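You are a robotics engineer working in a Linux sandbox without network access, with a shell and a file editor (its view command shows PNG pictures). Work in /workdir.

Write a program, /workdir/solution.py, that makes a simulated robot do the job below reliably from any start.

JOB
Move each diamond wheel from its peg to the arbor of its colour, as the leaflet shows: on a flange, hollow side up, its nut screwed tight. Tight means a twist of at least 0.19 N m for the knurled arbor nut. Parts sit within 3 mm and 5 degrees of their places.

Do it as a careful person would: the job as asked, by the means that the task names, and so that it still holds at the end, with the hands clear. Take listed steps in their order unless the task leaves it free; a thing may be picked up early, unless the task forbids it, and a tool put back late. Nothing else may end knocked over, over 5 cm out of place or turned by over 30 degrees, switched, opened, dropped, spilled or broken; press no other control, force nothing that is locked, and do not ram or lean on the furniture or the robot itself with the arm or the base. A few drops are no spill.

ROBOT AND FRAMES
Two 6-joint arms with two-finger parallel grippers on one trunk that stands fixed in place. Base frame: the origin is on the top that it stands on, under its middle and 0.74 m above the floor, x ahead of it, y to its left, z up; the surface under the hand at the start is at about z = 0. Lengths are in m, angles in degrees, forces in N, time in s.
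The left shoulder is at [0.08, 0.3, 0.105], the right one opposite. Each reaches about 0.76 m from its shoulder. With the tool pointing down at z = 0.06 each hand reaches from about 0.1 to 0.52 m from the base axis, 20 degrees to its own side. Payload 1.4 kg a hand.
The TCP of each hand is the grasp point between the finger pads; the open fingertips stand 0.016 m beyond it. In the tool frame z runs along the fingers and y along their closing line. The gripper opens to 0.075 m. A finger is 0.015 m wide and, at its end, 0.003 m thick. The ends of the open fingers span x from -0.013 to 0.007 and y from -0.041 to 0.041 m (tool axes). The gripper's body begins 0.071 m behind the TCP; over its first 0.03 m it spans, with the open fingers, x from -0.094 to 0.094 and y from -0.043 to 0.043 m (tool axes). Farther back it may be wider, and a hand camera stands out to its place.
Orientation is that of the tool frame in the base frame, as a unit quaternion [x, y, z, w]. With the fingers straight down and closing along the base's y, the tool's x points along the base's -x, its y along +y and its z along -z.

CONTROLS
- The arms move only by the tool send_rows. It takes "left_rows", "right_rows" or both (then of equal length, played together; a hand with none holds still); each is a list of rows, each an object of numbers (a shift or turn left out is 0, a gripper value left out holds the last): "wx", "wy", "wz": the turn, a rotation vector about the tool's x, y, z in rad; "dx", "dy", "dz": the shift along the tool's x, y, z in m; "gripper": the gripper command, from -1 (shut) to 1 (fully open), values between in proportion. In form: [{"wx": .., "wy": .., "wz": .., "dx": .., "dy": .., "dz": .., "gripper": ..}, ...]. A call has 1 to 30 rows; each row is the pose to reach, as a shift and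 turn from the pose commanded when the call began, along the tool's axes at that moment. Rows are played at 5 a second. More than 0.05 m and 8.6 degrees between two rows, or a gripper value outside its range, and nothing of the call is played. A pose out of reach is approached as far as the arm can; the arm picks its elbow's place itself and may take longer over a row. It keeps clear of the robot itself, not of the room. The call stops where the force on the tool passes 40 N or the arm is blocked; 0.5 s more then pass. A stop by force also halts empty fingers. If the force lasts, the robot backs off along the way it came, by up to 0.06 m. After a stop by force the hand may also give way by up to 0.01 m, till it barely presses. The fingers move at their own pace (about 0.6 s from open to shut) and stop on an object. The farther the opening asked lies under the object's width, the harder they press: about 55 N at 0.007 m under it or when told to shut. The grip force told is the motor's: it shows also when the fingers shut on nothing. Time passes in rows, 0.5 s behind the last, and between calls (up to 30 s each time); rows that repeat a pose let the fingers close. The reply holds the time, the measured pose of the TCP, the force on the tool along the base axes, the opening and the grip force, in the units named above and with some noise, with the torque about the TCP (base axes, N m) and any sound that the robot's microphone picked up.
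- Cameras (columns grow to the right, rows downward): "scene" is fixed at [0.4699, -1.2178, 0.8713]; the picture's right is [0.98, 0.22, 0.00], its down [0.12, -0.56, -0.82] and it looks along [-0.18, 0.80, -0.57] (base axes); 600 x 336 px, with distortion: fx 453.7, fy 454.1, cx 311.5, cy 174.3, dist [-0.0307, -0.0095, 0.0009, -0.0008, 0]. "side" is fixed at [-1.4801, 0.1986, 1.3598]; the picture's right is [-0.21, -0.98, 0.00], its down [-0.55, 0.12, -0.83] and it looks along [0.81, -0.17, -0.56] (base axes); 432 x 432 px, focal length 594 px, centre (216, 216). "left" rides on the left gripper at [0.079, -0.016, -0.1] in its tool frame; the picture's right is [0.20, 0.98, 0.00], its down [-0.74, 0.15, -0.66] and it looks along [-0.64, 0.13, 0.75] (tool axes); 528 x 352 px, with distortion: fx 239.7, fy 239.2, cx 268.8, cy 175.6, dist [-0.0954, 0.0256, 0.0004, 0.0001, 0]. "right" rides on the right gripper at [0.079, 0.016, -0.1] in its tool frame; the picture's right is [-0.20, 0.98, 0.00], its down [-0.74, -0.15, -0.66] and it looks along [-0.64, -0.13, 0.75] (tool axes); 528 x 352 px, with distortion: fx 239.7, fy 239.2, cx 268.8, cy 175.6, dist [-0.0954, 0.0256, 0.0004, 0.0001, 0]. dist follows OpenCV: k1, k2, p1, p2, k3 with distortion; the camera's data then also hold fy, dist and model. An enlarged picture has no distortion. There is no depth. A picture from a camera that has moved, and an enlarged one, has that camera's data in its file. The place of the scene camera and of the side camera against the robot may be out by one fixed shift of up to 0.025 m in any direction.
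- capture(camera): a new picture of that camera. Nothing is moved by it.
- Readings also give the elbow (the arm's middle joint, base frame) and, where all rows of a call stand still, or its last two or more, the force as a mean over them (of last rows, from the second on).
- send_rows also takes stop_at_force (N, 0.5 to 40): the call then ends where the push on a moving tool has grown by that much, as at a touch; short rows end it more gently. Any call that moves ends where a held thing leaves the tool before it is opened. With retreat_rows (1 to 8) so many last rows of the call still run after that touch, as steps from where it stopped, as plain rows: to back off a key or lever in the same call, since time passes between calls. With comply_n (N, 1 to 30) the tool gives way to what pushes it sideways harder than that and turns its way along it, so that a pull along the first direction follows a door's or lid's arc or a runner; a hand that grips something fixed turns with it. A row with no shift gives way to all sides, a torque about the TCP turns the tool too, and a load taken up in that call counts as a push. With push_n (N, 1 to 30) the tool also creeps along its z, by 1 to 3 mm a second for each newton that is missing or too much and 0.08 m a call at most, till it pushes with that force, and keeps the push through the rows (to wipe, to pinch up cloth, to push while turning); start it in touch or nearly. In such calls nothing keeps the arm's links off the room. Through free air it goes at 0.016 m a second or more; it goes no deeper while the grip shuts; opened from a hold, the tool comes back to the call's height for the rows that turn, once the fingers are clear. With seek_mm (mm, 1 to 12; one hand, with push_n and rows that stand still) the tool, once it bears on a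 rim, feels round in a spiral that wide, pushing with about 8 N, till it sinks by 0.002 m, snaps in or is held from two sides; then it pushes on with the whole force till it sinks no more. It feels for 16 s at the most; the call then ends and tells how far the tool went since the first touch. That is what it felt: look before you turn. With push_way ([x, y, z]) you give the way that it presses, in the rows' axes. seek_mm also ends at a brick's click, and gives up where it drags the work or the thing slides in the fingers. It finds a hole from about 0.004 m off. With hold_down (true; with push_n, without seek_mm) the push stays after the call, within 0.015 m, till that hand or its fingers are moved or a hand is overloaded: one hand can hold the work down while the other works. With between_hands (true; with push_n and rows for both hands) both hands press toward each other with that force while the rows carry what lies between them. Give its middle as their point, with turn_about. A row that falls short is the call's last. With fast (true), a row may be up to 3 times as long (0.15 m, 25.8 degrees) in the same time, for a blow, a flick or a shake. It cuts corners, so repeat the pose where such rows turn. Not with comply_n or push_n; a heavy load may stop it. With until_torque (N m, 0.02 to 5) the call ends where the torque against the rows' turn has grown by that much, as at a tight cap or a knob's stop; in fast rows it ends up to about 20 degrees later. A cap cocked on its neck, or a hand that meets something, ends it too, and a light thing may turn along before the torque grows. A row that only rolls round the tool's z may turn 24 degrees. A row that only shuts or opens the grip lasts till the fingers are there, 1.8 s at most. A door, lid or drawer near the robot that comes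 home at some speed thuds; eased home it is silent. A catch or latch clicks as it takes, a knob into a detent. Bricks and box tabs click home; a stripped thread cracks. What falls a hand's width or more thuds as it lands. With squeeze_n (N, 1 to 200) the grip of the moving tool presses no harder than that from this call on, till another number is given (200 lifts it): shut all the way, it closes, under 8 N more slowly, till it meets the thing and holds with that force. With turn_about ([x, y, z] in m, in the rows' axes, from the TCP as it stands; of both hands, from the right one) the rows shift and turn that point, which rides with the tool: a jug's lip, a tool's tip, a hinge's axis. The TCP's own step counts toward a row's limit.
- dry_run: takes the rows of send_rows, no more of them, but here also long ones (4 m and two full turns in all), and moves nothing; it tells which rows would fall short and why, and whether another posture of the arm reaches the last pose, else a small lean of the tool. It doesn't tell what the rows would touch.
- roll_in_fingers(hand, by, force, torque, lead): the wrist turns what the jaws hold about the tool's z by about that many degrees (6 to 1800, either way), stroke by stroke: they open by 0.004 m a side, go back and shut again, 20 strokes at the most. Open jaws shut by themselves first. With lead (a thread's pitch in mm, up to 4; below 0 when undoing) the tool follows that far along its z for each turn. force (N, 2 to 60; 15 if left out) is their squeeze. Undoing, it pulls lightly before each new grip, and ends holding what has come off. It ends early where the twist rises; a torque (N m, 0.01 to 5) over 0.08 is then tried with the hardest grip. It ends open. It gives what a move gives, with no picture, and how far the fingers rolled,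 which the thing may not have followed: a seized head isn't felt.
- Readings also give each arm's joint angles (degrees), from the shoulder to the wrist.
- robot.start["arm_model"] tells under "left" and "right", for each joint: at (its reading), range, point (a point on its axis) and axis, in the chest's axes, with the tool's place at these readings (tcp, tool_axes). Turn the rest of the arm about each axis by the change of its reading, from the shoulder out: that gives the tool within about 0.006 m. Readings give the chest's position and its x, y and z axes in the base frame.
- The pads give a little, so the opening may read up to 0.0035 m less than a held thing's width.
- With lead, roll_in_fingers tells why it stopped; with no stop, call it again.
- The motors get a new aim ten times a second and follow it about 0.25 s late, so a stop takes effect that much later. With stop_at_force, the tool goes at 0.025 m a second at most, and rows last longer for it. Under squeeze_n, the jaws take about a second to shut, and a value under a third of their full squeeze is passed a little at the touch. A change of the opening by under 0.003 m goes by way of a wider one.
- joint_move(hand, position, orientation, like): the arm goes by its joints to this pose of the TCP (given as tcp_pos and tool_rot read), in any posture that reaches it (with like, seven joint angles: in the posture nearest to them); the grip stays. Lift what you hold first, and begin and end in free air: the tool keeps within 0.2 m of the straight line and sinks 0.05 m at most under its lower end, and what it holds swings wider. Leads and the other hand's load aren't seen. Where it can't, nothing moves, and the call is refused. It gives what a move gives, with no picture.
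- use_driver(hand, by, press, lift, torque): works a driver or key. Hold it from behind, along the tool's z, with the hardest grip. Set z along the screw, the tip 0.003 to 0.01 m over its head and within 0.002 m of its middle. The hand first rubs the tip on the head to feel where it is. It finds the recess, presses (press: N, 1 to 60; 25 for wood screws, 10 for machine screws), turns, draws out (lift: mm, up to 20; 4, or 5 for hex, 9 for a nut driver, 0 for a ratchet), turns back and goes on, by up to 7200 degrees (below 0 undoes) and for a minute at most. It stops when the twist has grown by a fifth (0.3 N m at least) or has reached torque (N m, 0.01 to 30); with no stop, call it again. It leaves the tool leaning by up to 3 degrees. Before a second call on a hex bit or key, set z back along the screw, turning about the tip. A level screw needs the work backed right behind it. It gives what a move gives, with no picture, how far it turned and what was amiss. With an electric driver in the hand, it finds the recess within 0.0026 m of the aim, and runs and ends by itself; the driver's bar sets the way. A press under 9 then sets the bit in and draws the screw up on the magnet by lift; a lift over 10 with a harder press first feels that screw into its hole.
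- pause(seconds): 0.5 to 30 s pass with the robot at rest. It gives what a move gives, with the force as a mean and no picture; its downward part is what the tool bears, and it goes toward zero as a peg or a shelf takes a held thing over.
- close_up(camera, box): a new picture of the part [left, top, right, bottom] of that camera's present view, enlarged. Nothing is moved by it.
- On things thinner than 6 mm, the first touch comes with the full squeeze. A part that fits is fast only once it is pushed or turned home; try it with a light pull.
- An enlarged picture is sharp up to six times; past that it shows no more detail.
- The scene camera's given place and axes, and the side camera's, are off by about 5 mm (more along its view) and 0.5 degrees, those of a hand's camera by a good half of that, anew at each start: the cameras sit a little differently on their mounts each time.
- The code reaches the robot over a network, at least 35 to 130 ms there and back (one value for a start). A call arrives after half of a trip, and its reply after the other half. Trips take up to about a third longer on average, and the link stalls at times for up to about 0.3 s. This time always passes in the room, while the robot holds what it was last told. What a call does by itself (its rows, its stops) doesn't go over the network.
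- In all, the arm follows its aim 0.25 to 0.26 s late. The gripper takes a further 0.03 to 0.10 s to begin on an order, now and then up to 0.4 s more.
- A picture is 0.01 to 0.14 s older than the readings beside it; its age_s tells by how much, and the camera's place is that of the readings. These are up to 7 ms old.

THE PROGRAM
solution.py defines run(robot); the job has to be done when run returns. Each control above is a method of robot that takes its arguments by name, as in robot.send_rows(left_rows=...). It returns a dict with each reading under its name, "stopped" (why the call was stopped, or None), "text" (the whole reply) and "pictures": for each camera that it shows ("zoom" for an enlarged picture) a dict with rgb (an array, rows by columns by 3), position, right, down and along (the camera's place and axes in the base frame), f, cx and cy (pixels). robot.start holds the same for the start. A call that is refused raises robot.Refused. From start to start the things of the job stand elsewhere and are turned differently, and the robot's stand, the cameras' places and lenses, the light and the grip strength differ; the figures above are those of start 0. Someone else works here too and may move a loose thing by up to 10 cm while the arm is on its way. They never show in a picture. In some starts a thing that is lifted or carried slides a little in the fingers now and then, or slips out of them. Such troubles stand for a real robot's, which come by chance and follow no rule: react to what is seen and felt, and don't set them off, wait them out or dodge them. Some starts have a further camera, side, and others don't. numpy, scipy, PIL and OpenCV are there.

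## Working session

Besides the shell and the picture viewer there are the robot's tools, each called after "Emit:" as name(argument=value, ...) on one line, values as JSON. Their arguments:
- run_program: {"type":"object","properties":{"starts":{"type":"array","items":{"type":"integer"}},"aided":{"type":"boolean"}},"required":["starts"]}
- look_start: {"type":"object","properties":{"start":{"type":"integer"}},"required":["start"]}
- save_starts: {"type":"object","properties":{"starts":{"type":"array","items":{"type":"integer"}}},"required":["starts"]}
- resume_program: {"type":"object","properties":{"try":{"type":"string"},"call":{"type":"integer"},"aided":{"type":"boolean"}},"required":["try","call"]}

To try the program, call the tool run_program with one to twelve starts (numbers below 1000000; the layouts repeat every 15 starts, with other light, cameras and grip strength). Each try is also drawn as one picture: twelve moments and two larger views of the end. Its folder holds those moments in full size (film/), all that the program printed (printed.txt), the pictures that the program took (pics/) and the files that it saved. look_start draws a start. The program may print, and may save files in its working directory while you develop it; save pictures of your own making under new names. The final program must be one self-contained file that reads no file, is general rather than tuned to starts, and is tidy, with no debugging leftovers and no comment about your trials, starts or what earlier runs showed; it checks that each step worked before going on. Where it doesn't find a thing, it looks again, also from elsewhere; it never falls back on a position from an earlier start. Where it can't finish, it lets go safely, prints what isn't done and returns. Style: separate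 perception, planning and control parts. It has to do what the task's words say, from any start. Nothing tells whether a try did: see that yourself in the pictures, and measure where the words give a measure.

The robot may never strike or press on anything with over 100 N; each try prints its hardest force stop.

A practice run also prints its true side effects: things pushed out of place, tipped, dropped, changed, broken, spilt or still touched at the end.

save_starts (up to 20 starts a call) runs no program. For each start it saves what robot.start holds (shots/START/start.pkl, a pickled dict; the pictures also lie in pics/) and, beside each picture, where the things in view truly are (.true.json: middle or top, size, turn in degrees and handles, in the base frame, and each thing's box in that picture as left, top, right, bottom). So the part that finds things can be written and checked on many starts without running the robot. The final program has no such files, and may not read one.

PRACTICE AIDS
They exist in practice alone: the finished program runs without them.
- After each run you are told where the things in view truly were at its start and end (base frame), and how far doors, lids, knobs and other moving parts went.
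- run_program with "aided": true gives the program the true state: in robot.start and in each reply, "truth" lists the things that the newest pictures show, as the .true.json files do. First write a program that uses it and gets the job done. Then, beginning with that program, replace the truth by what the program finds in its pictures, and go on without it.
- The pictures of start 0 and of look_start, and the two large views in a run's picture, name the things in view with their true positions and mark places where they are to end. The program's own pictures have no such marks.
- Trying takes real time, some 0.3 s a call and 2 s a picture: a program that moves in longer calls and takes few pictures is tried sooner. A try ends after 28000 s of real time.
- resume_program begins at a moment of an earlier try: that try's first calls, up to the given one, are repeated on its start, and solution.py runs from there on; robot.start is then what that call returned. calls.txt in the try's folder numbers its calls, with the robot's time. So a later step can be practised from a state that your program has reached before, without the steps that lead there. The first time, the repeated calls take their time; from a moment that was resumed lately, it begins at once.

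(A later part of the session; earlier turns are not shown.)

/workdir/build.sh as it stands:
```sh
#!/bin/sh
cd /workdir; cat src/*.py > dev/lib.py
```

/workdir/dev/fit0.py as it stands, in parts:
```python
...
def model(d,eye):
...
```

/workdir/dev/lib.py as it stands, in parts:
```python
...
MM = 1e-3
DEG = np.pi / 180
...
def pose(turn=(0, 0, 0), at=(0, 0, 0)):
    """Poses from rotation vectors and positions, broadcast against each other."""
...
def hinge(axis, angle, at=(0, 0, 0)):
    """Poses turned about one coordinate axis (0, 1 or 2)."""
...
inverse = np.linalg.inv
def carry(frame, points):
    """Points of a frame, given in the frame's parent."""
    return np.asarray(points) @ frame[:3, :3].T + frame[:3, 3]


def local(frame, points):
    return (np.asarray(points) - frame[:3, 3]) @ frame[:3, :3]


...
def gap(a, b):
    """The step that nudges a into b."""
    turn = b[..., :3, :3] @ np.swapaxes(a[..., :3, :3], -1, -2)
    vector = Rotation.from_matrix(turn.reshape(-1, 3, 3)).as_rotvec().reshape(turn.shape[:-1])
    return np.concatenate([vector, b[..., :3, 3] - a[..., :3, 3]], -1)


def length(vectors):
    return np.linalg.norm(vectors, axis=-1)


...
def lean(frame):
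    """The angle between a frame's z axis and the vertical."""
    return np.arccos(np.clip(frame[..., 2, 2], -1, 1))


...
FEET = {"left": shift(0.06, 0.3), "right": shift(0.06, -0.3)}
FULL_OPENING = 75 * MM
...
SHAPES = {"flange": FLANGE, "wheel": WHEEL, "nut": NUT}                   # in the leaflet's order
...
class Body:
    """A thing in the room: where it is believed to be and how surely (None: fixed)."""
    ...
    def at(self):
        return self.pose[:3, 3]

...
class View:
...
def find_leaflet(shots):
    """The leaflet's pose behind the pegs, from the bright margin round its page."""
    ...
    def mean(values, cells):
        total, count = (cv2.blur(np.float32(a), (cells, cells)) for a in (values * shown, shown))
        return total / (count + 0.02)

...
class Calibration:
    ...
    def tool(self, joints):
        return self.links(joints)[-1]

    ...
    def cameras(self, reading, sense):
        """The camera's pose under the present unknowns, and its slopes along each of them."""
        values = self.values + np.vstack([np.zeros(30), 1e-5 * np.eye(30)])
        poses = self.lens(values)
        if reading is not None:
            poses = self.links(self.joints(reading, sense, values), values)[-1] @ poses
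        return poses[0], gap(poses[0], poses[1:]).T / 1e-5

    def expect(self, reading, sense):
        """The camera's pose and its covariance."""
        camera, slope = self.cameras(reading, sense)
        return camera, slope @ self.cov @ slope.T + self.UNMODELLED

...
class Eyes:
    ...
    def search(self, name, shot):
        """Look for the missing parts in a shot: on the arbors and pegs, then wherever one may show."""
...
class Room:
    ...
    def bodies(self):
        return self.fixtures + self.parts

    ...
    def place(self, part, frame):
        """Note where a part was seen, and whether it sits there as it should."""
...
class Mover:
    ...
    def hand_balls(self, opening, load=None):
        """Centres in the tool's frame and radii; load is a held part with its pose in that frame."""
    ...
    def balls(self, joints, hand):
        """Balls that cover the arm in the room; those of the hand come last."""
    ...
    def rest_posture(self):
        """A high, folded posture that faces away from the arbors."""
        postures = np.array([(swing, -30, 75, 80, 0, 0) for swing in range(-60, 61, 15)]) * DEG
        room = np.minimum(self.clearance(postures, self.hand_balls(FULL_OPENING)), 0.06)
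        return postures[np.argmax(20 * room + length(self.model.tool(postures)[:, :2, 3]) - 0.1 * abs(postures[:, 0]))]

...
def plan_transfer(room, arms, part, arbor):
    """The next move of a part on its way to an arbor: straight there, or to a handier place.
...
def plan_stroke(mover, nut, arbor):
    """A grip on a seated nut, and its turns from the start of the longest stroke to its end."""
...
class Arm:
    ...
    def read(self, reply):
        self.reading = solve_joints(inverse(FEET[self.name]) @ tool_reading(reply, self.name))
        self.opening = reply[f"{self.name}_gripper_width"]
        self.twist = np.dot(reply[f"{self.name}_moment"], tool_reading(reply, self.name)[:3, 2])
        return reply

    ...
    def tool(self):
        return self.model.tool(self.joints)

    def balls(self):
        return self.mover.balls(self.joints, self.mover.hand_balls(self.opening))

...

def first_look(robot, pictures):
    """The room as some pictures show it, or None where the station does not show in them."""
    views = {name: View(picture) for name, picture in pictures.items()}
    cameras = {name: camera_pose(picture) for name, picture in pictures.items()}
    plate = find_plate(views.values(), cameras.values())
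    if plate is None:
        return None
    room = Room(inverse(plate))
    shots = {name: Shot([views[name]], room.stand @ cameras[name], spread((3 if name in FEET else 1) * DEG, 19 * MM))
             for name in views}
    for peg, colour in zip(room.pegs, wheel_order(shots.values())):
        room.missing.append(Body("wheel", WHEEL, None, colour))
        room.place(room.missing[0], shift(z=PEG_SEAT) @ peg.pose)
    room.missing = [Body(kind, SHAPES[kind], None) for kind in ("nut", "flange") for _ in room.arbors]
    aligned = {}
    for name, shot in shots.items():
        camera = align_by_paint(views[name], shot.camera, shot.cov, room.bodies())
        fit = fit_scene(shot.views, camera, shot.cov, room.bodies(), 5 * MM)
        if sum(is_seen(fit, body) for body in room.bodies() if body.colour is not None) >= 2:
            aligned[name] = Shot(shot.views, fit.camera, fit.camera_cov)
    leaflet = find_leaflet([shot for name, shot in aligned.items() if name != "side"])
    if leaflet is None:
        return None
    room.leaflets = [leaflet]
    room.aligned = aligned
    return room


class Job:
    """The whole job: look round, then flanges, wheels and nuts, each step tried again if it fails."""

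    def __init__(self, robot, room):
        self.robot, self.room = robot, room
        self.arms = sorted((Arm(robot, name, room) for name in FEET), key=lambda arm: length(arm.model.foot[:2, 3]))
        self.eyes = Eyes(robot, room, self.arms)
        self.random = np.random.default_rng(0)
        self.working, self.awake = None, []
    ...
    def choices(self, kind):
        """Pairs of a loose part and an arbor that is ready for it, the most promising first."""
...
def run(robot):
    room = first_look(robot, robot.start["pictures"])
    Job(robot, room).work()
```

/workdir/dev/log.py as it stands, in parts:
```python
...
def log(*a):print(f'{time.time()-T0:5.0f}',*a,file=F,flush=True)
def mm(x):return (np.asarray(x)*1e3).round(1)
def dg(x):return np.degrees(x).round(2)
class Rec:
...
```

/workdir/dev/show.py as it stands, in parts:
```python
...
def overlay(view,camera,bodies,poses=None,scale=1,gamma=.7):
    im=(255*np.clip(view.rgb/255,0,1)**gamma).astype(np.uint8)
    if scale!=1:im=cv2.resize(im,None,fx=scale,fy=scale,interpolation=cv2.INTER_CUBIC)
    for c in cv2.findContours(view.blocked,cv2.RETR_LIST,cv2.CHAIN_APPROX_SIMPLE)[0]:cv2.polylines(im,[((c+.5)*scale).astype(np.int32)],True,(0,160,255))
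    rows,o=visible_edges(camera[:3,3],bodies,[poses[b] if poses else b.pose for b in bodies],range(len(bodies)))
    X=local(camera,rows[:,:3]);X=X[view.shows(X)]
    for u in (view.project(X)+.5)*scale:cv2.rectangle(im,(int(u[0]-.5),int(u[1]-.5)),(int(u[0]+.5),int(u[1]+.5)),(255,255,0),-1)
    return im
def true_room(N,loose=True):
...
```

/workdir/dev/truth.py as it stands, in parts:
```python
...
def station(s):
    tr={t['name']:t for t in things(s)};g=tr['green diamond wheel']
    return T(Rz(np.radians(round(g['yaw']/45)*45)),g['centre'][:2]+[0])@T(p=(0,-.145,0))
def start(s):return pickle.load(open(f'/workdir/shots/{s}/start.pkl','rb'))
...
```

```bash
cd /workdir && cat dev/log.py dev/truth.py dev/show.py dev/base.py; cat solution.py; ls runs; ls runs/010*; head -30 dev/exp1.py
```

```text
import time,pickle,lib,numpy as np,cv2
from show import overlay
F=open('log.txt','w');T0=time.time()
def log(*a):print(f'{time.time()-T0:5.0f}',*a,file=F,flush=True)
def mm(x):return (np.asarray(x)*1e3).round(1)
def dg(x):return np.degrees(x).round(2)
class Rec:
    def __init__(s,r):s.r=r;s.start=r.start;s.Refused=r.Refused;s.f=open('calls.pkl','wb');pickle.dump(('start',{},r.start),s.f);s.n=0;s.last=r.start
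    def __getattr__(s,k):
        def f(**kw):
            s.n+=1
            try:r=getattr(s.r,k)(**kw)
            except s.Refused as e:log('REFUSED',s.n,k,e);pickle.dump((k,kw,str(e)),s.f);raise
            pickle.dump((k,kw,r),s.f);s.f.flush();s.last=r
            if r.get('stopped'):log('STOP',s.n,k,r['stopped'])
            return r
        return f
def truth(robot,name,near,S):
    ts=[t for t in robot.last.get('truth',[]) if name in t['name']]
    if not ts:return None
    t=min(ts,key=lambda t:np.linalg.norm(lib.local(S,t['centre'])-near));return mm(lib.local(S,t['centre'])),t['tilt'],t['yaw']
from base import *
import json,glob
def things(s):
    d={}
    for f in [f for k in range(s%15,200,15) for f in glob.glob(f'/workdir/shots/{k}/pics/*.true.json')]:
        for t in json.load(open(f))['things']:
            if not any(t['name']==u['name'] and np.linalg.norm(np.subtract(t['centre'],u['centre']))<.005 for u in d.values()):d[(t['name'],tuple(t['centre']))]=t
    return list(d.values())
def station(s):
    tr={t['name']:t for t in things(s)};g=tr['green diamond wheel']
    return T(Rz(np.radians(round(g['yaw']/45)*45)),g['centre'][:2]+[0])@T(p=(0,-.145,0))
def start(s):return pickle.load(open(f'/workdir/shots/{s}/start.pkl','rb'))
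def calls(run):
    f=open(glob.glob(f'/workdir/runs/{run}*/calls.pkl')[0],'rb');out=[]
    while True:
        try:out.append(pickle.load(f))
        except (EOFError,pickle.UnpicklingError):return out
def commands(C,h):
    import lib
    cmd=None;out=[]
    for n,(k,kw,r) in enumerate(C):
        if isinstance(r,str):continue
        if k=='joint_move' and kw['hand']==h:cmd=T(Ro.from_quat(kw['orientation']).as_matrix(),kw['position']);P=[cmd]
        elif k=='send_rows' and h+'_rows' in kw:P=[cmd@T(ex([w['wx'],w['wy'],w['wz']]),[w['dx'],w['dy'],w['dz']]) for w in kw[h+'_rows']];cmd=P[-1]
        else:continue
        out.append((n,r['time'],lib.solve_joints(inv(lib.FEET[h])@np.array(P)),lib.solve_joints(inv(lib.FEET[h])@readT(h,r)),readq(h,r),r))
    return out
from lib import *
from base import sheet
def overlay(view,camera,bodies,poses=None,scale=1,gamma=.7):
    im=(255*np.clip(view.rgb/255,0,1)**gamma).astype(np.uint8)
    if scale!=1:im=cv2.resize(im,None,fx=scale,fy=scale,interpolation=cv2.INTER_CUBIC)
    for c in cv2.findContours(view.blocked,cv2.RETR_LIST,cv2.CHAIN_APPROX_SIMPLE)[0]:cv2.polylines(im,[((c+.5)*scale).astype(np.int32)],True,(0,160,255))
    rows,o=visible_edges(camera[:3,3],bodies,[poses[b] if poses else b.pose for b in bodies],range(len(bodies)))
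    X=local(camera,rows[:,:3]);X=X[view.shows(X)]
    for u in (view.project(X)+.5)*scale:cv2.rectangle(im,(int(u[0]-.5),int(u[1]-.5)),(int(u[0]+.5),int(u[1]+.5)),(255,255,0),-1)
    return im
def true_room(N,loose=True):
    import truth as TR
    S=TR.station(N);room=Room(inverse(S));tr=TR.things(N)
    room.leaflets=[inverse(S)@hinge(2,t['yaw']*DEG,t['centre'][:2]+[0]) for t in tr if 'magazine leaflet' in t['name']]
    for peg,c in zip(room.pegs,(2,1,0)):
        w=Body('wheel',WHEEL,shift(z=PEG_SEAT)@peg.pose,c,SEATED);w.seat=peg;room.parts.append(w)
    for t in tr:
        for k,sh in(('flange',FLANGE),('nut',NUT)):
            if loose and k in t['name']:room.parts.append(Body(k,sh,shift(*local(S,t['centre'])[:2]),None,LOOSE))
    return room
import numpy as np, cv2, pickle
from scipy.spatial.transform import Rotation as Ro
np.set_printoptions(precision=4,suppress=True,linewidth=170)
BASE={'left':np.array([0.06,0.3,0]),'right':np.array([0.06,-0.3,0])}
def Rx(a):c,s=np.cos(a),np.sin(a);return np.array([[1,0,0],[0,c,-s],[0,s,c]])
def Ry(a):c,s=np.cos(a),np.sin(a);return np.array([[c,0,s],[0,1,0],[-s,0,c]])
def Rz(a):c,s=np.cos(a),np.sin(a);return np.array([[c,-s,0],[s,c,0],[0,0,1]])
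def T(R=np.eye(3),p=(0,0,0)):
    M=np.eye(4);M[:3,:3]=R;M[:3,3]=p;return M
inv=np.linalg.inv
def rv(R):return Ro.from_matrix(R[:3,:3]).as_rotvec()
def ex(v):return Ro.from_rotvec(v).as_matrix()
LO=np.radians([-148,-88,2,-88,-88,-118]);HI=np.radians([148,118,175,88,88,118])
def frames(h,q):
    F=[T(Rz(q[0]),BASE[h])]
    F.append(F[-1]@T(Ry(q[1]),(0.02,0,0.105)))
    F.append(F[-1]@T(Ry(q[2]),(0,0,0.264)))
    F.append(F[-1]@T(Ry(q[3]),(-0.06,0,0.245)))
    F.append(F[-1]@T(Rx(q[4]),(0,0,0.074)))
    F.append(F[-1]@T(Rz(q[5])))
    F.append(F[-1]@T(p=(0.044,0,0.1663)))
    return F
def fk(h,q):return frames(h,q)[-1]
def ik(h,M):
    W=M[:3,3]-M[:3,:3]@[0.044,0,0.1663]-BASE[h]
    q0=np.arctan2(W[1],W[0]);R=Rz(-q0)@M[:3,:3];z=R[:,2]
    q4=-np.arcsin(np.clip(z[1],-1,1));pitch=np.arctan2(z[0],z[2])%(2*np.pi)
    Q=(Ry(pitch)@Rx(q4)).T@R;q5=np.arctan2(Q[1,0],Q[0,0])
    r=np.hypot(W[0],W[1])-0.02-0.074*np.sin(pitch);u=W[2]-0.105-0.074*np.cos(pitch)
    a,b=0.264,np.hypot(.06,.245)
    c=(r*r+u*u-a*a-b*b)/(2*a*b)
    if abs(c)>1:return None
    e=np.arccos(c);q1=np.arctan2(r,u)-np.arctan2(b*np.sin(e),a+b*c);q2=e+np.arctan2(.06,.245)
    return np.array([q0,q1,q2,pitch-q1-q2,q4,q5])
def ok(q,m=0):return q is not None and (q>=LO+np.radians(m)).all() and (q<=HI-np.radians(m)).all()
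def readq(h,r):
    a=np.array(r[h+'_joint angles']);q=np.array([a[0],a[1],a[3],a[4],a[5]-90,a[6]])
    if h=='left':q*=[-1,1,1,1,-1,-1]
    return np.radians(q)
def like(h,q):
    a=np.degrees(q)*([-1,1,1,1,-1,-1] if h=='left' else 1)
    return [float(x) for x in (a[0],a[1],0,a[2],a[3],a[4]+90,a[5])]
def readT(h,r):return T(Ro.from_quat(r[h+'_tool_rot']).as_matrix(),r[h+'_tcp_pos'])
def down(yaw,tilt=0,side=0):
    return Rz(yaw)@Ry(np.pi-tilt)@Rx(side)
def camT(p):return T(Ro.from_matrix(np.array([p['right'],p['down'],p['along']]).T).as_matrix(),p['position'])
def row(A,B,**k):
    D=inv(A)@B;w=rv(D)
    return dict(dx=D[0,3],dy=D[1,3],dz=D[2,3],wx=w[0],wy=w[1],wz=w[2],**k)
def jmove(robot,h,q):
    M=fk(h,q)
    return robot.joint_move(hand=h,position=M[:3,3].tolist(),orientation=Ro.from_matrix(M[:3,:3]).as_quat().tolist(),like=like(h,q))
def project(p,C,X):
    Y=(np.asarray(X)-C[:3,3])@C[:3,:3]
    x,y=Y[...,0]/Y[...,2],Y[...,1]/Y[...,2]
    if 'dist' in p:
        k1,k2,p1,p2,k3=p['dist'];r2=x*x+y*y;g=1+r2*(k1+r2*(k2+r2*k3))
        x,y=x*g+2*p1*x*y+p2*(r2+2*x*x),y*g+p1*(r2+2*y*y)+2*p2*x*y
    return np.stack([p['f']*x+p['cx']-.5,p.get('fy',p['f'])*y+p['cy']-.5],-1)
def sheet(ims,cols,name,scale=1):
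    h=max(i.shape[0] for i in ims);w=max(i.shape[1] for i in ims)
    rows=(len(ims)+cols-1)//cols
    S=np.zeros((rows*h,cols*w,3),np.uint8)
    for k,i in enumerate(ims):
        if i.ndim==2:i=np.dstack([i]*3)
        S[k//cols*h:k//cols*h+i.shape[0],k%cols*w:k%cols*w+i.shape[1]]=i
    if scale!=1:S=cv2.resize(S,None,fx=scale,fy=scale,interpolation=cv2.INTER_CUBIC if scale>1 else cv2.INTER_AREA)
    cv2.imwrite(name,S[...,::-1])
import sys;sys.path.insert(0,'/workdir/dev')
from lib import *
from log import *
import truth as TR
def run(robot):
    robot=Rec(robot);S=TR.station(13);np.set_printoptions(suppress=True,linewidth=200)
    room,arm,up,hold,z=pickle.load(open('/workdir/runs/010_start13/state2.pkl','rb'));arm.robot=robot;mouth=hold[:3,3];arbor=room.arbors[1]
    def info(t):log(t,robot.n,'q5',dg(arm.joints[5]),mm(carry(arm.tool,mouth)-arbor.at),truth(robot,'nut',UP*.07,S),truth(robot,'wheel',UP*.07,S)[2],'tw',round(arm.twist,2),robot.last['right_grasp_force'],dg(arm.command-arm.reading),[l for l in robot.last['text'].split('\n') if not l.startswith(('left','right','chest','time'))])
    def arc(a,b,z0,z1):return arm.model.joints_for(np.array([shift(z=z-up[2,3])@up@hinge(2,-t*DEG)@inverse(hold) for t,z in zip(np.linspace(a,b,20),np.linspace(z0,z1,20))]))
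    for i in range(6):
        arm.set_jaws(.054);arm.follow(arc(90,-90,z+.002,z+.002),.035);arm.set_jaws(0,squeeze_n=8);arm.set_jaws(0);info('shut');y0=truth(robot,'nut',UP*.07,S)[2]
        for a in range(-90,90,30):arm.follow(arc(a,a+30,z,z),.03,free=False);info('turned')
        z=max(z-.00075,.05)
        if abs((truth(robot,'nut',UP*.07,S)[2]-y0)%360-180)>10:break
    last=90
    for sq in(15,30,200):
        arm.set_jaws(.054);arm.follow(arc(last,-15,z+.001,z+.001),.035);arm.set_jaws(0,squeeze_n=sq);arm.set_jaws(0);info('shut')
        for a in range(-15,15,3):arm.play(list(arc(a,a+3,z,z)[[9,19,19,19]]));info('t')
        last=15
002_start13
003_start13
004_start13
005_start10
005_start13
006_start13
007_start13
009_start13
010_start13
011_start13
calls.pkl
calls.txt
film
film.png
log.txt
o01.png
o02.png
o03.png
o04.png
o05.png
o06.png
o07.png
o08.png
o09.png
o10.png
o11.png
o12.png
o13.png
o14.png
pics
printed.txt
solution.py
state.pkl
state2.pkl
import sys;sys.path.insert(0,'/workdir/dev')
from lib import *
from log import *
import truth as TR
def run(robot):
    robot=Rec(robot);st=robot.start;N=13;S=TR.station(N)
    room=Room(inverse(S));tr=TR.things(N)
    room.leaflets=[inverse(S)@hinge(2,t['yaw']*DEG,t['centre'][:2]+[0]) for t in tr if 'magazine leaflet' in t['name']]
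    for peg,c in zip(room.pegs,(2,1,0)):
        w=Body('wheel',WHEEL,shift(z=PEG_SEAT)@peg.pose,c,SEATED);w.seat=peg;room.parts.append(w)
    for t in tr:
        for k,sh in(('flange',FLANGE),('nut',NUT)):
            if k in t['name']:room.parts.append(Body(k,sh,shift(*local(S,t['centre'])[:2]),None,LOOSE))
    arm=Arm(robot,'right',room);eyes=Eyes(robot,room);np.set_printoptions(suppress=True,linewidth=200)
    of=arm.follow
    def follow(c,*a,**k):
        j=arm.joints;of(c,*a,**k);log(' mv',robot.n,dg(c[-1]-j),'err',dg(arm.joints-c[-1]),mm(arm.tool[:3,3]-arm.model.tool(c[-1])[:3,3]))
    arm.follow=follow
    for q,o in(((20,5,90,70,0,0),.075),((15,15,90,60,10,50),.04),((35,10,90,65,-12,-50),.02)):
        arm.travel_to(np.array(q)*DEG,o);c0=arm.model.expect(arm.reading,arm.sense)[0];sh=eyes.look(arm)
        log('look',dg(gap(c0,sh.camera)[:3]),mm(gap(c0,sh.camera)[3:]),eyes.study_fingers(arm),dg(arm.model.values[6:12]),mm(arm.model.values[27:]))
    arbor=room.arbors[1];k=0
    def snap(bodies=None):
        nonlocal k;k+=1;sh=eyes.lastshot;cv2.imwrite(f'o{k:02}.png',np.hstack([overlay(v,sh.camera,room.bodies())[:350] for v in sh.views])[...,::-1])
    ol=eyes.look
    def look(arm,focus=None):
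        c0=arm.model.expect(arm.reading,arm.sense)[0];sh=eyes.lastshot=ol(arm,focus);log('  look',dg(gap(c0,sh.camera)[:3]),mm(gap(c0,sh.camera)[3:]));return sh
    eyes.look=look
    for kind,z in(('flange',.028),('wheel',.042),('nut',.064)):
        part=min([p for p in room.all_of(kind) if p.colour in(None,arbor.colour)],key=lambda p:length(p.at-arm.model.foot[:3,3]))
```

```bash
cd /workdir && python - <<'EOF'
import re
p='src/80_job.py';s=open(p).read()
old=s[s.index('    leaflet = find_leaflet([shot for name'):s.index('class Job:')]
new='''    leaflet = find_leaflet([shot for name, shot in aligned.items() if name != "side"])
    if leaflet is None:
        return None
    plates = np.array([cameras[name] @ inverse(shot.camera) for name, shot in aligned.items()])
    row = np.array([0.1 if name in FEET else 1 for name in aligned]) @ plates[:, :3, 0]
    room.stand = inverse(hinge(2, np.arctan2(row[1], row[0]), plates[:, :3, 3].mean(0) * (1, 1, 0)))
    room.leaflets = [leaflet]
    return room


'''
s=s.replace(old,new).replace('def first_look(robot, pictures):','def first_look(pictures):').replace('first_look(robot, robot.start','first_look(robot.start')
open(p,'w').write(s)
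EOF
./build.sh
cat > dev/wrap.py <<'EOF'
"""Logging wrapper round the library."""
import os,sys,time,re,traceback
import lib
from lib import *
from log import *
import truth as TR
from show import overlay
np.set_printoptions(suppress=True,linewidth=220)
G={}
def true_parts(robot):
    S=G['S'];out=[]
    for t in robot.last.get('truth',[]):
        for k in('flange','wheel','nut'):
            if k in t['name']:out.append((k,local(S,t['centre']),t.get('tilt'),t.get('yaw')))
    return out
def near_truth(part):
    ts=[t for t in true_parts(G['robot']) if t[0]==part.kind]
    if not ts or part.pose is None:return ''
    t=min(ts,key=lambda t:length(t[1]-part.middle))
    return f'true-seen {mm(t[1]-part.middle)} tilt {t[2]} yaw {t[3]}'
def wrap(cls,name,before=None,after=None):
    f=getattr(cls,name)
    def g(*a,**k):
        t=time.process_time();b=before(*a,**k) if before else None
        r=f(*a,**k)
        if after:after(r,b,time.process_time()-t,*a,**k)
        return r
    setattr(cls,name,g)
def L(*a):log(f"#{G['robot'].n} t{G['robot'].last.get('time',0):.0f}",*a)
def snap(tag,room):
    sh=G['shot'];n=G['robot'].n
    cv2.imwrite(f'o/{n:04}_{tag}.jpg',np.hstack([cv2.resize(overlay(v,sh.camera,room.bodies()),(528,352)) for v in sh.views])[...,::-1])
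def install():
    os.makedirs('o',exist_ok=True)
    def a_follow(r,j,t,arm,c,*a,**k):L('  mv',arm.name[0],dg(c[-1]-j).round(1),'err',dg(arm.joints-c[-1]).round(1),mm(arm.tool[:3,3]-arm.model.tool(c[-1])[:3,3]),'F',G['robot'].last[arm.name+'_force'],'tw',round(arm.twist,2),'w',mm(arm.opening))
    wrap(Arm,'follow',lambda arm,*a,**k:arm.joints,a_follow)
    wrap(Arm,'set_jaws',None,lambda r,b,t,arm,o,**k:L('  jaws',mm(o),mm(arm.opening)))
    wrap(Arm,'trim',None,lambda r,b,t,arm,p,target,*a:L(' trim',r,mm(carry(arm.tool,p)-target)))
    wrap(Mover,'route',None,lambda r,b,t,m,s,g,*a,**k:L(' route',None if r is None else len(r),dg(g).round(0),f'{t:.1f}s'))
    def a_look(sh,b,t,eyes,arm,focus=None):
        G['shot']=sh;g=gap(b[0],sh.camera);L(' look',arm.name[0],len(arm.model.sightings)>b[1],dg(g[:3]),mm(g[3:]),f'{t:.1f}s')
    wrap(Eyes,'look',lambda e,arm,focus=None:(arm.model.expect(arm.reading,arm.sense)[0],len(arm.model.sightings)),a_look)
    wrap(Eyes,'study_fingers',None,lambda r,b,t,e,arm:L(' fingers',r,dg(arm.model.values[6:12]),mm(arm.model.values[27:])))
    def a_fit(r,b,t,*a,**k):G['support']=r[0]
    wrap(Eyes,'best_fit',None,a_fit)
    def a_measure(r,b,t,e,arm,part):
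        L('MEASURE',part,r,round(G['support'],2),mm(part.at),'moved',mm(part.at-b),'lean',dg(lean(part.pose)),'seat',part.seat,near_truth(part));snap('measure',e.room)
    wrap(Eyes,'measure',lambda e,arm,part:part.at.copy(),a_measure)
    def a_load(r,b,t,e,arm,*a):
        part=arm.load[0];g=gap(b,arm.load[1]);L('LOAD',part,r,round(G['support'],2),mm(part.at),'slip',dg(g[:3]),mm(g[3:]),'lean',dg(lean(part.pose)),near_truth(part));snap('load',e.room)
    wrap(Eyes,'measure_load',lambda e,arm,*a:arm.load[1],a_load)
    def a_ident(r,b,t,e,shot,part,spot):
        trial=Body(part.kind,part.shape,r[1],part.colour)
        L(' ident',part,mm(spot),round(r[0],2),None if r[1] is None else (mm(trial.at),dg(lean(r[1]))),near_truth(trial),f'{t:.1f}s')
        if r[1] is not None:cv2.imwrite(f"o/{G['robot'].n:04}_ident.jpg",overlay(shot.views[-1],shot.camera,[trial]))
    wrap(Eyes,'identify',None,a_ident)
    def a_search(r,b,t,e,*a):L('SEARCH missing',[str(p) for p in e.room.missing],f'{t:.1f}s');snap('search',e.room)
    wrap(Eyes,'search',None,a_search)
    def a_plan(r,b,t,room,arms,part,arbor):
        L('PLAN',part,mm(part.at),'->',arbor,None if r is None else (r.arm.name,round(r.cost,2),dg(r.pick.grip.tilt),mm(r.pick.opening),dg(r.pick.joints).round(0),mm(r.goal.pose[:3,3])),f'{t:.1f}s')
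    wrap(lib,'plan_transfer',None,a_plan)
    for n in('take','put','thread_on','lower','screw'):
        wrap(Skills,n,(lambda n:lambda *a,**k:L('==',n))(n))
    wrap(Skills,'test_twist',None,lambda r,b,t,*a:L('TWIST',r))
    def b_step(job,*a):
        L('STEP',*a);r=job.robot
        for o in [job,job.eyes]+job.arms:o.robot=None
        try:pickle.dump(job,open(f'o/{r.n:04}_job.pkl','wb'))
        finally:
            for o in [job,job.eyes]+job.arms:o.robot=r
    wrap(Job,'step',b_step);wrap(Job,'recover',b_step)
    def say(*a):L('PRINT',*a);print(f"#{G['robot'].n}",*a)
    lib.print=say
def begin(robot):
    robot=G['robot']=Rec(robot);N=int(re.search(r'start(\d+)',os.getcwd()).group(1));G['S']=TR.station(N);G['N']=N
    install();return robot
def run(robot):
    robot=begin(robot)
    try:lib.run(robot)
    except Exception:
        L(traceback.format_exc());print(traceback.format_exc()[-900:])
    L('END');print('calls',robot.n,'real',round(time.time()-T0),'cpu',round(time.process_time()))
EOF
cat > solution.py <<'EOF'
import sys;sys.path.insert(0,'/workdir/dev')
from wrap import run
EOF
cat > dev/t.py <<'EOF'
import sys,time;sys.path.insert(0,'/workdir/dev')
from lib import *
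import truth as TR
from show import true_room
class R:pass
for N in map(int,sys.argv[1:]):
    r=R();r.start=TR.start(N);room=true_room(N);job=Job(r,room);t=time.time()
    a,b=job.arms
    for x,y in((a,b),(b,a)):x.mover.other_arm=y.mover.balls(y.mover.rest_posture(),y.mover.hand_balls(FULL_OPENING))
    print('==',N,a.name,np.round(a.mover.rest_posture()/DEG),np.round(b.mover.rest_posture()/DEG))
    for kind in SHAPES:
        for i in range(8):
            ch=job.choices(kind)
            if not ch:break
            part,arbor=ch[0];t=time.time();tr=plan_transfer(room,job.arms,part,arbor)
            if tr is None:print('  NONE',part,part.at,arbor);break
            print('  ',part,np.round(part.at,2)[:2],arbor if tr.goal.arbor else np.round(tr.goal.pose[:2,3],2),tr.arm.name,round(tr.cost,2),round(tr.pick.grip.tilt/DEG),round(tr.pick.opening/MM),np.round(tr.pick.joints/DEG),f'{time.time()-t:.1f}s',end=' ')
            room.place(part,tr.goal.pose)
            if kind=='nut' and tr.goal.arbor:
                w=plan_stroke(a.mover,part,arbor);print('stroke',len(w),w and round(w[0].grip.tilt/DEG),end='')
            print()
EOF
cd dev && python t.py 0 1 2 3 4 5 6 7 8 9 10 11 12 13 14 2>&1 | cut -c1-140
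```

```text
== 0 right [-60. -30.  75.  80.   0.   0.] [ 60. -30.  75.  80.   0.   0.]
   flange [-0.12 -0.12] blue arbor right 0.02 0 75 [ 46. -19. 137.  62.  -0.  24.] 0.4s 
   flange [-0.24 -0.03] red arbor right 0.01 0 75 [ 80.  10. 111.  59.   0. -17.] 0.4s 
   flange [-0.29  0.27] green arbor right 1.0 25 75 [66. 60. 31. 64.  6. 12.] 0.2s 
   blue wheel [-0.13  0.14] blue arbor right 0.47 0 24 [55. 39. 61. 80.  0. -5.] 0.6s 
   green wheel [0.   0.14] green arbor right 0.48 0 24 [25. 40. 60. 80. -0. 17.] 0.5s 
   red wheel [0.13 0.14] red arbor right 0.63 5 24 [ 20.  44.  52.  80.  -3. -39.] 0.4s 
   nut [ 0.02 -0.14] blue arbor right 0.31 0 62 [ -2. -11. 127.  64.  -0.   5.] 0.3s stroke 28 0
   nut [ 0.28 -0.07] red arbor right 0.33 0 62 [-22.  44.  56.  80.  -0.  30.] 0.3s stroke 27 0
   nut [0.27 0.13] green arbor right 1.46 -15 62 [  10.   56.   37.   81.   14. -111.] 0.2s stroke 27 0
== 1 right [-60. -30.  75.  80.   0.   0.] [ 60. -30.  75.  80.   0.   0.]
   flange [-0.31 -0.04] blue arbor right 0.02 0 75 [83. 27. 88. 65. -0.  0.] 0.3s 
   flange [-0.34  0.13] red arbor right 0.45 -5 75 [ 68.  50.  50.  78.  -5. 105.] 0.2s 
   flange [-0.26  0.3 ] [-0.3  -0.04] right 1.05 40 75 [59. 60. 37. 42. -0. -0.] 0.5s 
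   flange [-0.3  -0.04] green arbor right 0.0 0 75 [82. 24. 92. 64.  0. -0.] 0.3s 
   blue wheel [-0.13  0.14] blue arbor right 0.6 5 24 [ 54.  45.  51.  79.  -2. -21.] 0.4s 
   green wheel [0.   0.14] green arbor right 0.62 0 24 [26. 39. 60. 80. -0. 71.] 0.5s 
   red wheel [0.13 0.14] red arbor right 0.95 15 24 [22. 56. 30. 78. -0. -1.] 0.4s 
   nut [ 0.08 -0.12] blue arbor right 0.48 5 62 [ -0.   3. 113.  59.  -0.  -0.] 0.4s stroke 27 0
   nut [0.16 0.07] red arbor right 0.69 10 62 [11. 45. 53. 71.  1.  3.] 0.3s stroke 28 0
   nut [0.27 0.12] green arbor right 1.82 30 62 [  2.  54.  39.  57. -10. -18.] 0.1s stroke 27 0
== 2 right [-60. -30.  75.  80.   0.   0.] [ 60. -30.  75.  80.   0.   0.]
   flange [-0.11 -0.17] blue arbor right 0.04 0 75 [ 41. -21. 138.  62.  -0.  26.] 0.3s 
   flange [-0.3  -0.04] red arbor right 0.0 0 75 [82. 25. 90. 64.  0. -1.] 0.4s 
   flange [-0.41  0.  ] green arbor right 0.4 -5 75 [82. 35. 76. 68. -5. 97.] 0.2s 
   blue wheel [-0.13  0.14] blue arbor right 0.6 5 24 [ 54.  45.  51.  79.  -2. -21.] 0.5s 
   green wheel [0.   0.14] green arbor right 0.62 0 24 [26. 39. 60. 80. -0. 71.] 0.5s 
   red wheel [0.13 0.14] red arbor right 0.95 15 24 [22. 56. 30. 78. -0. -1.] 0.4s 
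   nut [ 0.02 -0.18] blue arbor right 0.48 5 62 [ -0. -16. 130.  61.   1.   7.] 0.3s stroke 27 0
   nut [ 0.21 -0.16] red arbor right 0.3 0 62 [-21.  25.  85.  69.  -0.   2.] 0.3s stroke 28 0
   nut [0.3  0.08] green arbor right 1.81 30 62 [-2. 50. 48. 52. -5. -8.] 0.1s stroke 27 0
== 3 right [-60. -30.  75.  80.   0.   0.] [ 60. -30.  75.  80.   0.   0.]
   flange [-0.26 -0.01] blue arbor right 0.0 0 75 [ 77.  16. 102.  61.  -0.   2.] 0.3s 
   flange [-0.35  0.26] red arbor right 1.33 30 75 [71. 55. 42. 52.  2.  3.] 0.1s 
   flange [-0.26  0.3 ] [-0.3 -0. ] right 1.21 -35 75 [  75.   67.   31.   71.   34. -109.] 0.5s 
   flange [-0.3 -0. ] green arbor right 0.0 0 75 [83. 23. 94. 63. -0.  0.] 0.3s 
   blue wheel [-0.13  0.14] blue arbor right 0.47 0 24 [55. 39. 61. 80.  0. -5.] 0.6s 
   green wheel [0.   0.14] green arbor right 0.48 0 24 [25. 40. 60. 80. -0. 17.] 0.6s 
   red wheel [0.13 0.14] red arbor right 0.63 5 24 [ 20.  44.  52.  80.  -3. -39.] 0.5s 
   nut [-0.05 -0.11] blue arbor right 0.31 0 62 [ 21. -15. 130.  65.  -0.  13.] 0.4s stroke 28 0
   nut [ 0.18 -0.2 ] red arbor right 0.3 0 62 [-33.  14. 101.  65.   0.  -3.] 0.4s stroke 27 0
   nut [0.3  0.14] green arbor right 1.81 30 62 [-0. 52. 43. 54. -0. -0.] 0.1s stroke 27 0
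== 4 right [-60. -30.  75.  80.   0.   0.] [ 60. -30.  75.  80.   0.   0.]
   flange [-0.03 -0.09] blue arbor right 0.01 0 75 [ 24.  -8. 129.  59.   0. -14.] 0.3s 
   flange [-0.24  0.08] red arbor right 0.01 0 75 [66. 30. 83. 66. -0. 13.] 0.4s 
   flange [-0.32  0.12] green arbor right 0.0 0 75 [75. 50. 50. 80. -0.  0.] 0.3s 
   blue wheel [-0.13  0.14] blue arbor right 0.47 0 24 [55. 39. 61. 80.  0. -5.] 0.6s 
   green wheel [0.   0.14] green arbor right 0.48 0 24 [25. 40. 60. 80. -0. 17.] 0.6s 
   red wheel [0.13 0.14] red arbor right 0.63 5 24 [ 20.  44.  52.  80.  -3. -39.] 0.5s 
   nut [0.3  0.07] blue arbor right 1.19 20 62 [-6. 50. 45. 64.  1.  2.] 0.2s stroke 28 0
   nut [0.25 0.13] red arbor right 1.19 20 62 [ 3. 53. 39. 67.  1.  3.] 0.2s stroke 27 0
   nut [0.28 0.22] [ 0.18 -0.14] right 1.05 40 62 [ 6. 55. 43. 42. -1. -1.] 0.5s 
   nut [ 0.18 -0.14] green arbor right 0.3 0 62 [-23.  17.  96.  66.   0.  -0.] 0.4s stroke 27 0
== 5 right [-60. -30.  75.  80.   0.   0.] [ 60. -30.  75.  80.   0.   0.]
   flange [-0.21 -0.11] blue arbor right 0.02 0 75 [ 75.   2. 120.  58.  -0.   0.] 0.3s 
   flange [-0.4   0.01] red arbor right 0.27 -5 75 [81. 42. 65. 74. -5. 73.] 0.3s 
   flange [-0.24  0.27] [-0.3  -0.04] right 1.09 40 75 [64. 57. 42. 48. 25. 34.] 0.7s 
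   flange [-0.3  -0.04] green arbor right 0.0 0 75 [82. 24. 92. 64.  0. -0.] 0.4s 
   blue wheel [-0.13  0.14] blue arbor right 0.6 5 24 [ 54.  45.  51.  79.  -2. -21.] 0.6s 
   green wheel [0.   0.14] green arbor right 0.62 0 24 [26. 39. 60. 80. -0. 71.] 0.6s 
   red wheel [0.13 0.14] red arbor right 0.95 15 24 [22. 56. 30. 78. -0. -1.] 0.5s 
   nut [ 0.03 -0.17] blue arbor right 0.48 5 62 [  1. -14. 128.  60.   0.   1.] 0.4s stroke 27 0
   nut [0.25 0.02] red arbor right 0.69 10 62 [-2. 53. 38. 78. -0. -2.] 0.3s stroke 28 0
   nut [0.32 0.07] green arbor right 1.81 30 62 [-3. 53. 43. 54. -2. -3.] 0.1s stroke 27 0
== 6 right [-60. -30.  75.  80.   0.   0.] [ 60. -30.  75.  80.   0.   0.]
   flange [-0.09 -0.16] blue arbor right 0.17 -5 75 [ 20. -26. 142.  68.  -2.  28.] 0.2s 
   flange [-0.25  0.07] red arbor right 0.0 0 75 [69. 30. 83. 67. -0.  1.] 0.3s 
   flange [-0.31  0.2 ] green arbor right 0.44 -5 75 [  76.   52.   47.   79.    5. -104.] 0.2s 
   blue wheel [-0.13  0.14] blue arbor right 0.47 0 24 [55. 39. 61. 80.  0. -5.] 0.5s 
   green wheel [0.   0.14] green arbor right 0.48 0 24 [25. 40. 60. 80. -0. 17.] 0.5s 
   red wheel [0.13 0.14] red arbor right 0.63 5 24 [ 20.  44.  52.  80.  -3. -39.] 0.4s 
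   nut [ 0.14 -0.23] blue arbor right 0.31 0 62 [-38.   3. 113.  63.   0.  -1.] 0.2s stroke 28 0
   nut [0.31 0.06] red arbor right 1.19 20 62 [-7. 50. 45. 65.  0.  0.] 0.2s stroke 27 0
   nut [0.33 0.16] [ 0.18 -0.14] right 0.85 35 62 [-2. 58. 34. 52. -1. -1.] 0.4s 
   nut [ 0.18 -0.14] green arbor right 0.3 0 62 [-23.  17.  96.  66.   0.  -0.] 0.3s stroke 27 0
== 7 right [-60. -30.  75.  80.   0.   0.] [ 60. -30.  75.  80.   0.   0.]
   flange [-0.26 -0.02] blue arbor right 0.02 0 75 [74. 22. 95. 63.  0. -1.] 0.3s 
   flange [-0.33  0.07] red arbor right 0.03 0 75 [74. 50. 50. 80. -0. 29.] 0.3s 
   flange [-0.25  0.19] green arbor right 0.71 20 75 [62. 50. 48. 61.  1.  1.] 0.2s 
   blue wheel [-0.13  0.14] blue arbor right 0.6 5 24 [ 54.  45.  51.  79.  -2. -21.] 0.6s 
   green wheel [0.   0.14] green arbor right 0.62 0 24 [26. 39. 60. 80. -0. 71.] 0.6s 
   red wheel [0.13 0.14] red arbor right 0.95 15 24 [22. 56. 30. 78. -0. -1.] 0.5s 
   nut [ 0.14 -0.14] blue arbor right 0.48 5 62 [-10.  11. 104.  60.  -0.  -3.] 0.4s stroke 27 0
   nut [0.24 0.1 ] red arbor right 1.51 25 62 [  3.  49.  47.  61. -11. -25.] 0.3s stroke 28 0
   nut [0.35 0.19] [ 0.16 -0.14] right 1.76 55 62 [ 4. 58. 46. 20.  3.  2.] 0.5s 
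   nut [ 0.16 -0.14] green arbor right 0.3 0 62 [-13.  18.  95.  66.  -0.   2.] 0.5s stroke 27 0
== 8 right [-60. -30.  75.  80.   0.   0.] [ 60. -30.  75.  80.   0.   0.]
   flange [-0.24 -0.1 ] blue arbor right 0.01 0 75 [ 84.  -3. 125.  58.  -0.  16.] 0.4s 
   flange [-0.26  0.07] red arbor right 0.0 0 75 [70. 32. 80. 67. -0.  3.] 0.5s 
   flange [-0.32  0.17] green arbor right 0.23 0 75 [ 77.  50.  50.  80.   0. -88.] 0.4s 
   blue wheel [-0.13  0.14] blue arbor right 0.47 0 24 [55. 39. 61. 80.  0. -5.] 0.6s 
   green wheel [0.   0.14] green arbor right 0.48 0 24 [25. 40. 60. 80. -0. 17.] 0.5s 
   red wheel [0.13 0.14] red arbor right 0.63 5 24 [ 20.  44.  52.  80.  -3. -39.] 0.6s 
   nut [ 0.24 -0.13] blue arbor right 0.31 0 62 [-25.  31.  76.  72.   0.  -3.] 0.3s stroke 28 0
   nut [0.23 0.08] red arbor right 0.69 10 62 [-0. 51. 43. 76.  3. 14.] 0.3s stroke 27 0
   nut [0.27 0.25] [ 0.18 -0.14] right 1.28 45 62 [  5.  57.  40.  39. -17. -18.] 0.5s 
   nut [ 0.18 -0.14] green arbor right 0.3 0 62 [-23.  17.  96.  66.   0.  -0.] 0.4s stroke 27 0
== 9 left [ 60. -30.  75.  80.   0.   0.] [-60. -30.  75.  80.   0.   0.]
   flange [-0.25 -0.15] blue arbor left 0.0 0 75 [ 84.   7. 115.  59.  -0.   1.] 0.4s 
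   flange [0.01 0.08] green arbor left 0.47 15 75 [ -4.  -6. 126.  45.  -3. -11.] 0.3s 
   flange [-0.26 -0.05] red arbor left 0.0 0 75 [ 65.  15. 105.  60.   0.  -3.] 0.4s 
   green wheel [0.   0.14] green arbor left 0.47 0 24 [ 5. 19. 91. 70.  0. -2.] 0.7s 
   blue wheel [-0.13  0.14] blue arbor left 0.47 0 24 [16. 25. 83. 72. -0.  1.] 0.7s 
   red wheel [0.13 0.14] red arbor left 0.47 0 24 [-29.  26.  82.  72.  -0.   1.] 0.7s 
   nut [ 0.1  -0.08] blue arbor left 0.48 0 62 [-67. -27. 137.  70.  -0.  76.] 0.4s stroke 27 0
   nut [ 0.2  -0.14] green arbor left 0.3 0 62 [-80.  -2. 119.  63.  -0.   2.] 0.5s stroke 28 0
   nut [0.34 0.25] red arbor left 1.5 25 62 [-39.  56.  34.  64.  -1.  -1.] 0.2s stroke 28 0
== 10 right [-60. -30.  75.  80.   0.   0.] [ 60. -30.  75.  80.   0.   0.]
   flange [-0.15 -0.09] blue arbor right 0.01 0 75 [ 58.  -9. 130.  59.  -0.  13.] 0.3s 
   flange [-0.26 -0.02] red arbor right 0.0 0 75 [ 80.  15. 105.  60.   0.  -2.] 0.4s 
   flange [-0.34  0.18] green arbor right 0.45 -5 75 [ 67.  53.  45.  80.  -5. 105.] 0.2s 
   blue wheel [-0.13  0.14] blue arbor right 0.47 0 24 [55. 39. 61. 80.  0. -5.] 0.6s 
   green wheel [0.   0.14] green arbor right 0.48 0 24 [25. 40. 60. 80. -0. 17.] 0.6s 
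   red wheel [0.13 0.14] red arbor right 0.63 5 24 [ 20.  44.  52.  80.  -3. -39.] 0.6s 
   nut [ 0.02 -0.12] blue arbor right 0.31 0 62 [  5.  -9. 125.  64.   0.  -2.] 0.4s stroke 28 0
   nut [ 0.3  -0.03] red arbor right 0.53 0 62 [-10.  44.  55.  80.   0. -85.] 0.4s stroke 27 0
   nut [0.31 0.12] green arbor right 1.81 30 62 [-3. 51. 46. 53. -2. -3.] 0.1s stroke 27 0
== 11 right [-60. -30.  75.  80.   0.   0.] [ 60. -30.  75.  80.   0.   0.]
   flange [-0.07 -0.12] blue arbor right 0.01 0 75 [ 45. -20. 138.  62.  -0.  22.] 0.4s 
   flange [-0.24  0.04] green arbor right 0.01 0 75 [ 80.  27.  87.  65.   0. -17.] 0.4s 
   flange [-0.38  0.05] red arbor right 0.95 -15 66 [ 80.  45.  62.  75. -15.  80.] 0.3s 
   green wheel [0.   0.14] green arbor right 0.47 0 24 [44. 39. 62. 79.  0. -9.] 0.7s 
   blue wheel [-0.13  0.14] blue arbor right 0.47 0 24 [ 62.  39.  61.  80.   0. -13.] 0.6s 
   red wheel [0.13 0.14] red arbor right 0.53 0 24 [ 28.  39.  61.  80.   0. -47.] 0.5s 
   nut [ 0.23 -0.08] blue arbor right 0.3 0 62 [-13.  23.  89.  68.  -0.   2.] 0.4s stroke 27 0
   nut [0.28 0.02] green arbor right 0.38 0 62 [-9. 43. 56. 80. -0. 51.] 0.3s stroke 27 0
   nut [0.32 0.17] red arbor right 1.81 30 62 [ 4. 52. 44. 53. -2. -3.] 0.1s stroke 28 0
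== 12 left [ 60. -30.  75.  80.   0.   0.] [-60. -30.  75.  80.   0.   0.]
   flange [-0.17 -0.22] blue arbor left 0.0 0 75 [107. -10. 130.  59.   0.  -6.] 0.4s 
   flange [-0.25  0.04] green arbor left 0.0 0 75 [50. 23. 93. 63.  0. -2.] 0.3s 
   flange [-0.29  0.28] red arbor left 0.85 -15 75 [  41.   60.   34.   80.   14. -110.] 0.2s 
   green wheel [0.   0.14] green arbor left 0.47 0 24 [ 5. 19. 91. 70.  0. -2.] 0.8s 
   blue wheel [-0.13  0.14] blue arbor left 0.47 0 24 [16. 25. 83. 72. -0.  1.] 0.7s 
   red wheel [0.13 0.14] red arbor left 0.47 0 24 [-29.  26.  82.  72.  -0.   1.] 0.7s 
   nut [-0.03  0.07] blue arbor left 0.3 0 62 [  5.   6. 110.  63.   0.  -2.] 0.4s stroke 27 0
   nut [0.21 0.09] green arbor left 0.3 0 62 [-40.  26.  85.  69.   0.  -2.] 0.5s stroke 28 0
   nut [0.29 0.25] red arbor left 1.2 20 62 [-35.  50.  44.  65.   1.   2.] 0.2s stroke 28 0
== 13 right [-60. -30.  75.  80.   0.   0.] [ 60. -30.  75.  80.   0.   0.]
   flange [-0.03 -0.14] blue arbor right 0.02 0 75 [ 21.  -8. 129.  59.   0.  -1.] 0.4s 
   flange [-0.28  0.01] red arbor right 0.0 0 75 [75. 31. 82. 67. -0.  0.] 0.4s 
   flange [-0.26  0.14] green arbor right 0.23 0 75 [ 70.  49.  51.  80.   0. -88.] 0.3s 
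   blue wheel [-0.13  0.14] blue arbor right 0.6 5 24 [ 54.  45.  51.  79.  -2. -21.] 0.6s 
   green wheel [0.   0.14] green arbor right 0.62 0 24 [26. 39. 60. 80. -0. 71.] 0.6s 
   red wheel [0.13 0.14] red arbor right 0.95 15 24 [22. 56. 30. 78. -0. -1.] 0.4s 
   nut [ 0.21 -0.1 ] blue arbor right 0.48 5 62 [-11.  28.  80.  66.  -0.  -3.] 0.4s stroke 27 0
   nut [ 0.27 -0.03] red arbor right 0.6 0 62 [-13.  43.  57.  80.  -0.  99.] 0.3s stroke 28 0
   nut [0.29 0.12] green arbor right 1.81 30 62 [ 2. 58. 32. 59. -3. -5.] 0.1s stroke 27 0
== 14 right [-60. -30.  75.  80.   0.   0.] [ 60. -30.  75.  80.   0.   0.]
   flange [-0.1  -0.13] blue arbor right 0.0 0 75 [ 60.  -8. 129.  59.  -0.   0.] 0.4s 
   flange [-0.34  0.14] green arbor right 0.71 20 75 [78. 55. 40. 65.  4. 10.] 0.2s 
   flange [-0.29  0.23] red arbor right 1.33 30 75 [69. 61. 30. 58.  1.  1.] 0.0s 
   green wheel [0.   0.14] green arbor right 0.58 0 24 [32. 39. 60. 80. -0. 62.] 0.6s 
   blue wheel [-0.13  0.14] blue arbor right 0.6 0 24 [ 62.  39.  60.  80.   0. -66.] 0.5s 
   red wheel [0.13 0.14] red arbor right 0.76 10 24 [ 27.  51.  39.  80.  -3. -17.] 0.5s 
   nut [ 0.12 -0.19] blue arbor right 0.35 0 62 [-10.  -2. 119.  63.   0.  -3.] 0.4s stroke 27 0
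   nut [ 0.08 -0.1 ] green arbor right 0.36 0 62 [  5.   1. 115.  63.  -0.  43.] 0.4s stroke 27 0
   nut [0.25 0.11] red arbor right 1.2 20 62 [  9.  49.  46.  65.  -5. -13.] 0.3s stroke 27 0
```

Emit:
run_program(starts=[0], aided=true)

```text
start 0: the program ran to its end; ended at 1581 s after 783 calls; force stops 0; side effects: none; picture: runs/012_start0/film.png
truly, at the start (base frame, m): backing flange middle [0.295, 0.209, 0.007], turned 123.0 degrees; green diamond wheel middle [0.414, -0.088, 0.038], turned -45.0 degrees; backing flange middle [0.142, -0.189, 0.007], turned 21.0 degrees; red diamond wheel middle [0.506, -0.18, 0.038], turned -45.0 degrees; backing flange middle [0.117, -0.043, 0.007], turned 101.0 degrees; blue diamond wheel middle [0.322, 0.004, 0.038], turned -45.0 degrees; knurled arbor nut middle [0.454, -0.438, 0.022], turned -40.0 degrees; knurled arbor nut middle [0.231, -0.302, 0.022], turned 4.0 degrees; knurled arbor nut middle [0.591, -0.288, 0.022], turned 117.0 degrees; clamp disc middle [0.643, -0.481, 0.013], turned -5.0 degrees; wheel magazine leaflet middle [0.541, 0.04, 0.133], turned -46.0 degrees; grinding segment middle [0.695, -0.613, 0.049], turned 45.0 degrees; grinding segment middle [0.722, -0.586, 0.049], turned 45.0 degrees; grinding segment middle [0.75, -0.558, 0.049], turned 45.0 degrees
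truly, at the end (base frame, m): backing flange middle [0.219, -0.099, 0.035], turned 115.0 degrees; green diamond wheel middle [0.219, -0.099, 0.056], turned -29.0 degrees; backing flange middle [0.402, -0.283, 0.035], turned -1.0 degrees; red diamond wheel middle [0.312, -0.191, 0.056], turned -92.0 degrees; backing flange middle [0.311, -0.191, 0.035], turned 26.0 degrees; blue diamond wheel middle [0.403, -0.283, 0.056], turned -96.0 degrees; knurled arbor nut middle [0.311, -0.191, 0.072], turned -9.0 degrees; knurled arbor nut middle [0.403, -0.283, 0.072], turned 19.0 degrees; knurled arbor nut middle [0.219, -0.099, 0.072], turned 177.0 degrees
#355 Setback: the nut did not come down on the wheel.
#371 Setback: the nut did not come down on the wheel.
#387 Setback: the nut did not come down on the wheel.
#403 Setback: the nut did not come down on the wheel.
#419 Setback: the nut did not come down on the wheel.
#505 Setback: the nut did not come down on the wheel.
#532 Setback: the nut did not come down on the wheel.
#551 Setback: the nut did not come down on the wheel.
#566 Setback: the nut did not come down on the wheel.
#583 Setback: the nut did not come down on the wheel.
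#600 Setback: the nut did not come down on the wheel.
#700 Setback: the nut did not come down on the wheel.
#716 Setback: the nut did not come down on the wheel.
#732 Setback: the nut did not come down on the wheel.
#749 Setback: the nut did not come down on the wheel.
#766 Setback: the nut did not come down on the wheel.
calls 783 real 1608 cpu 82
```

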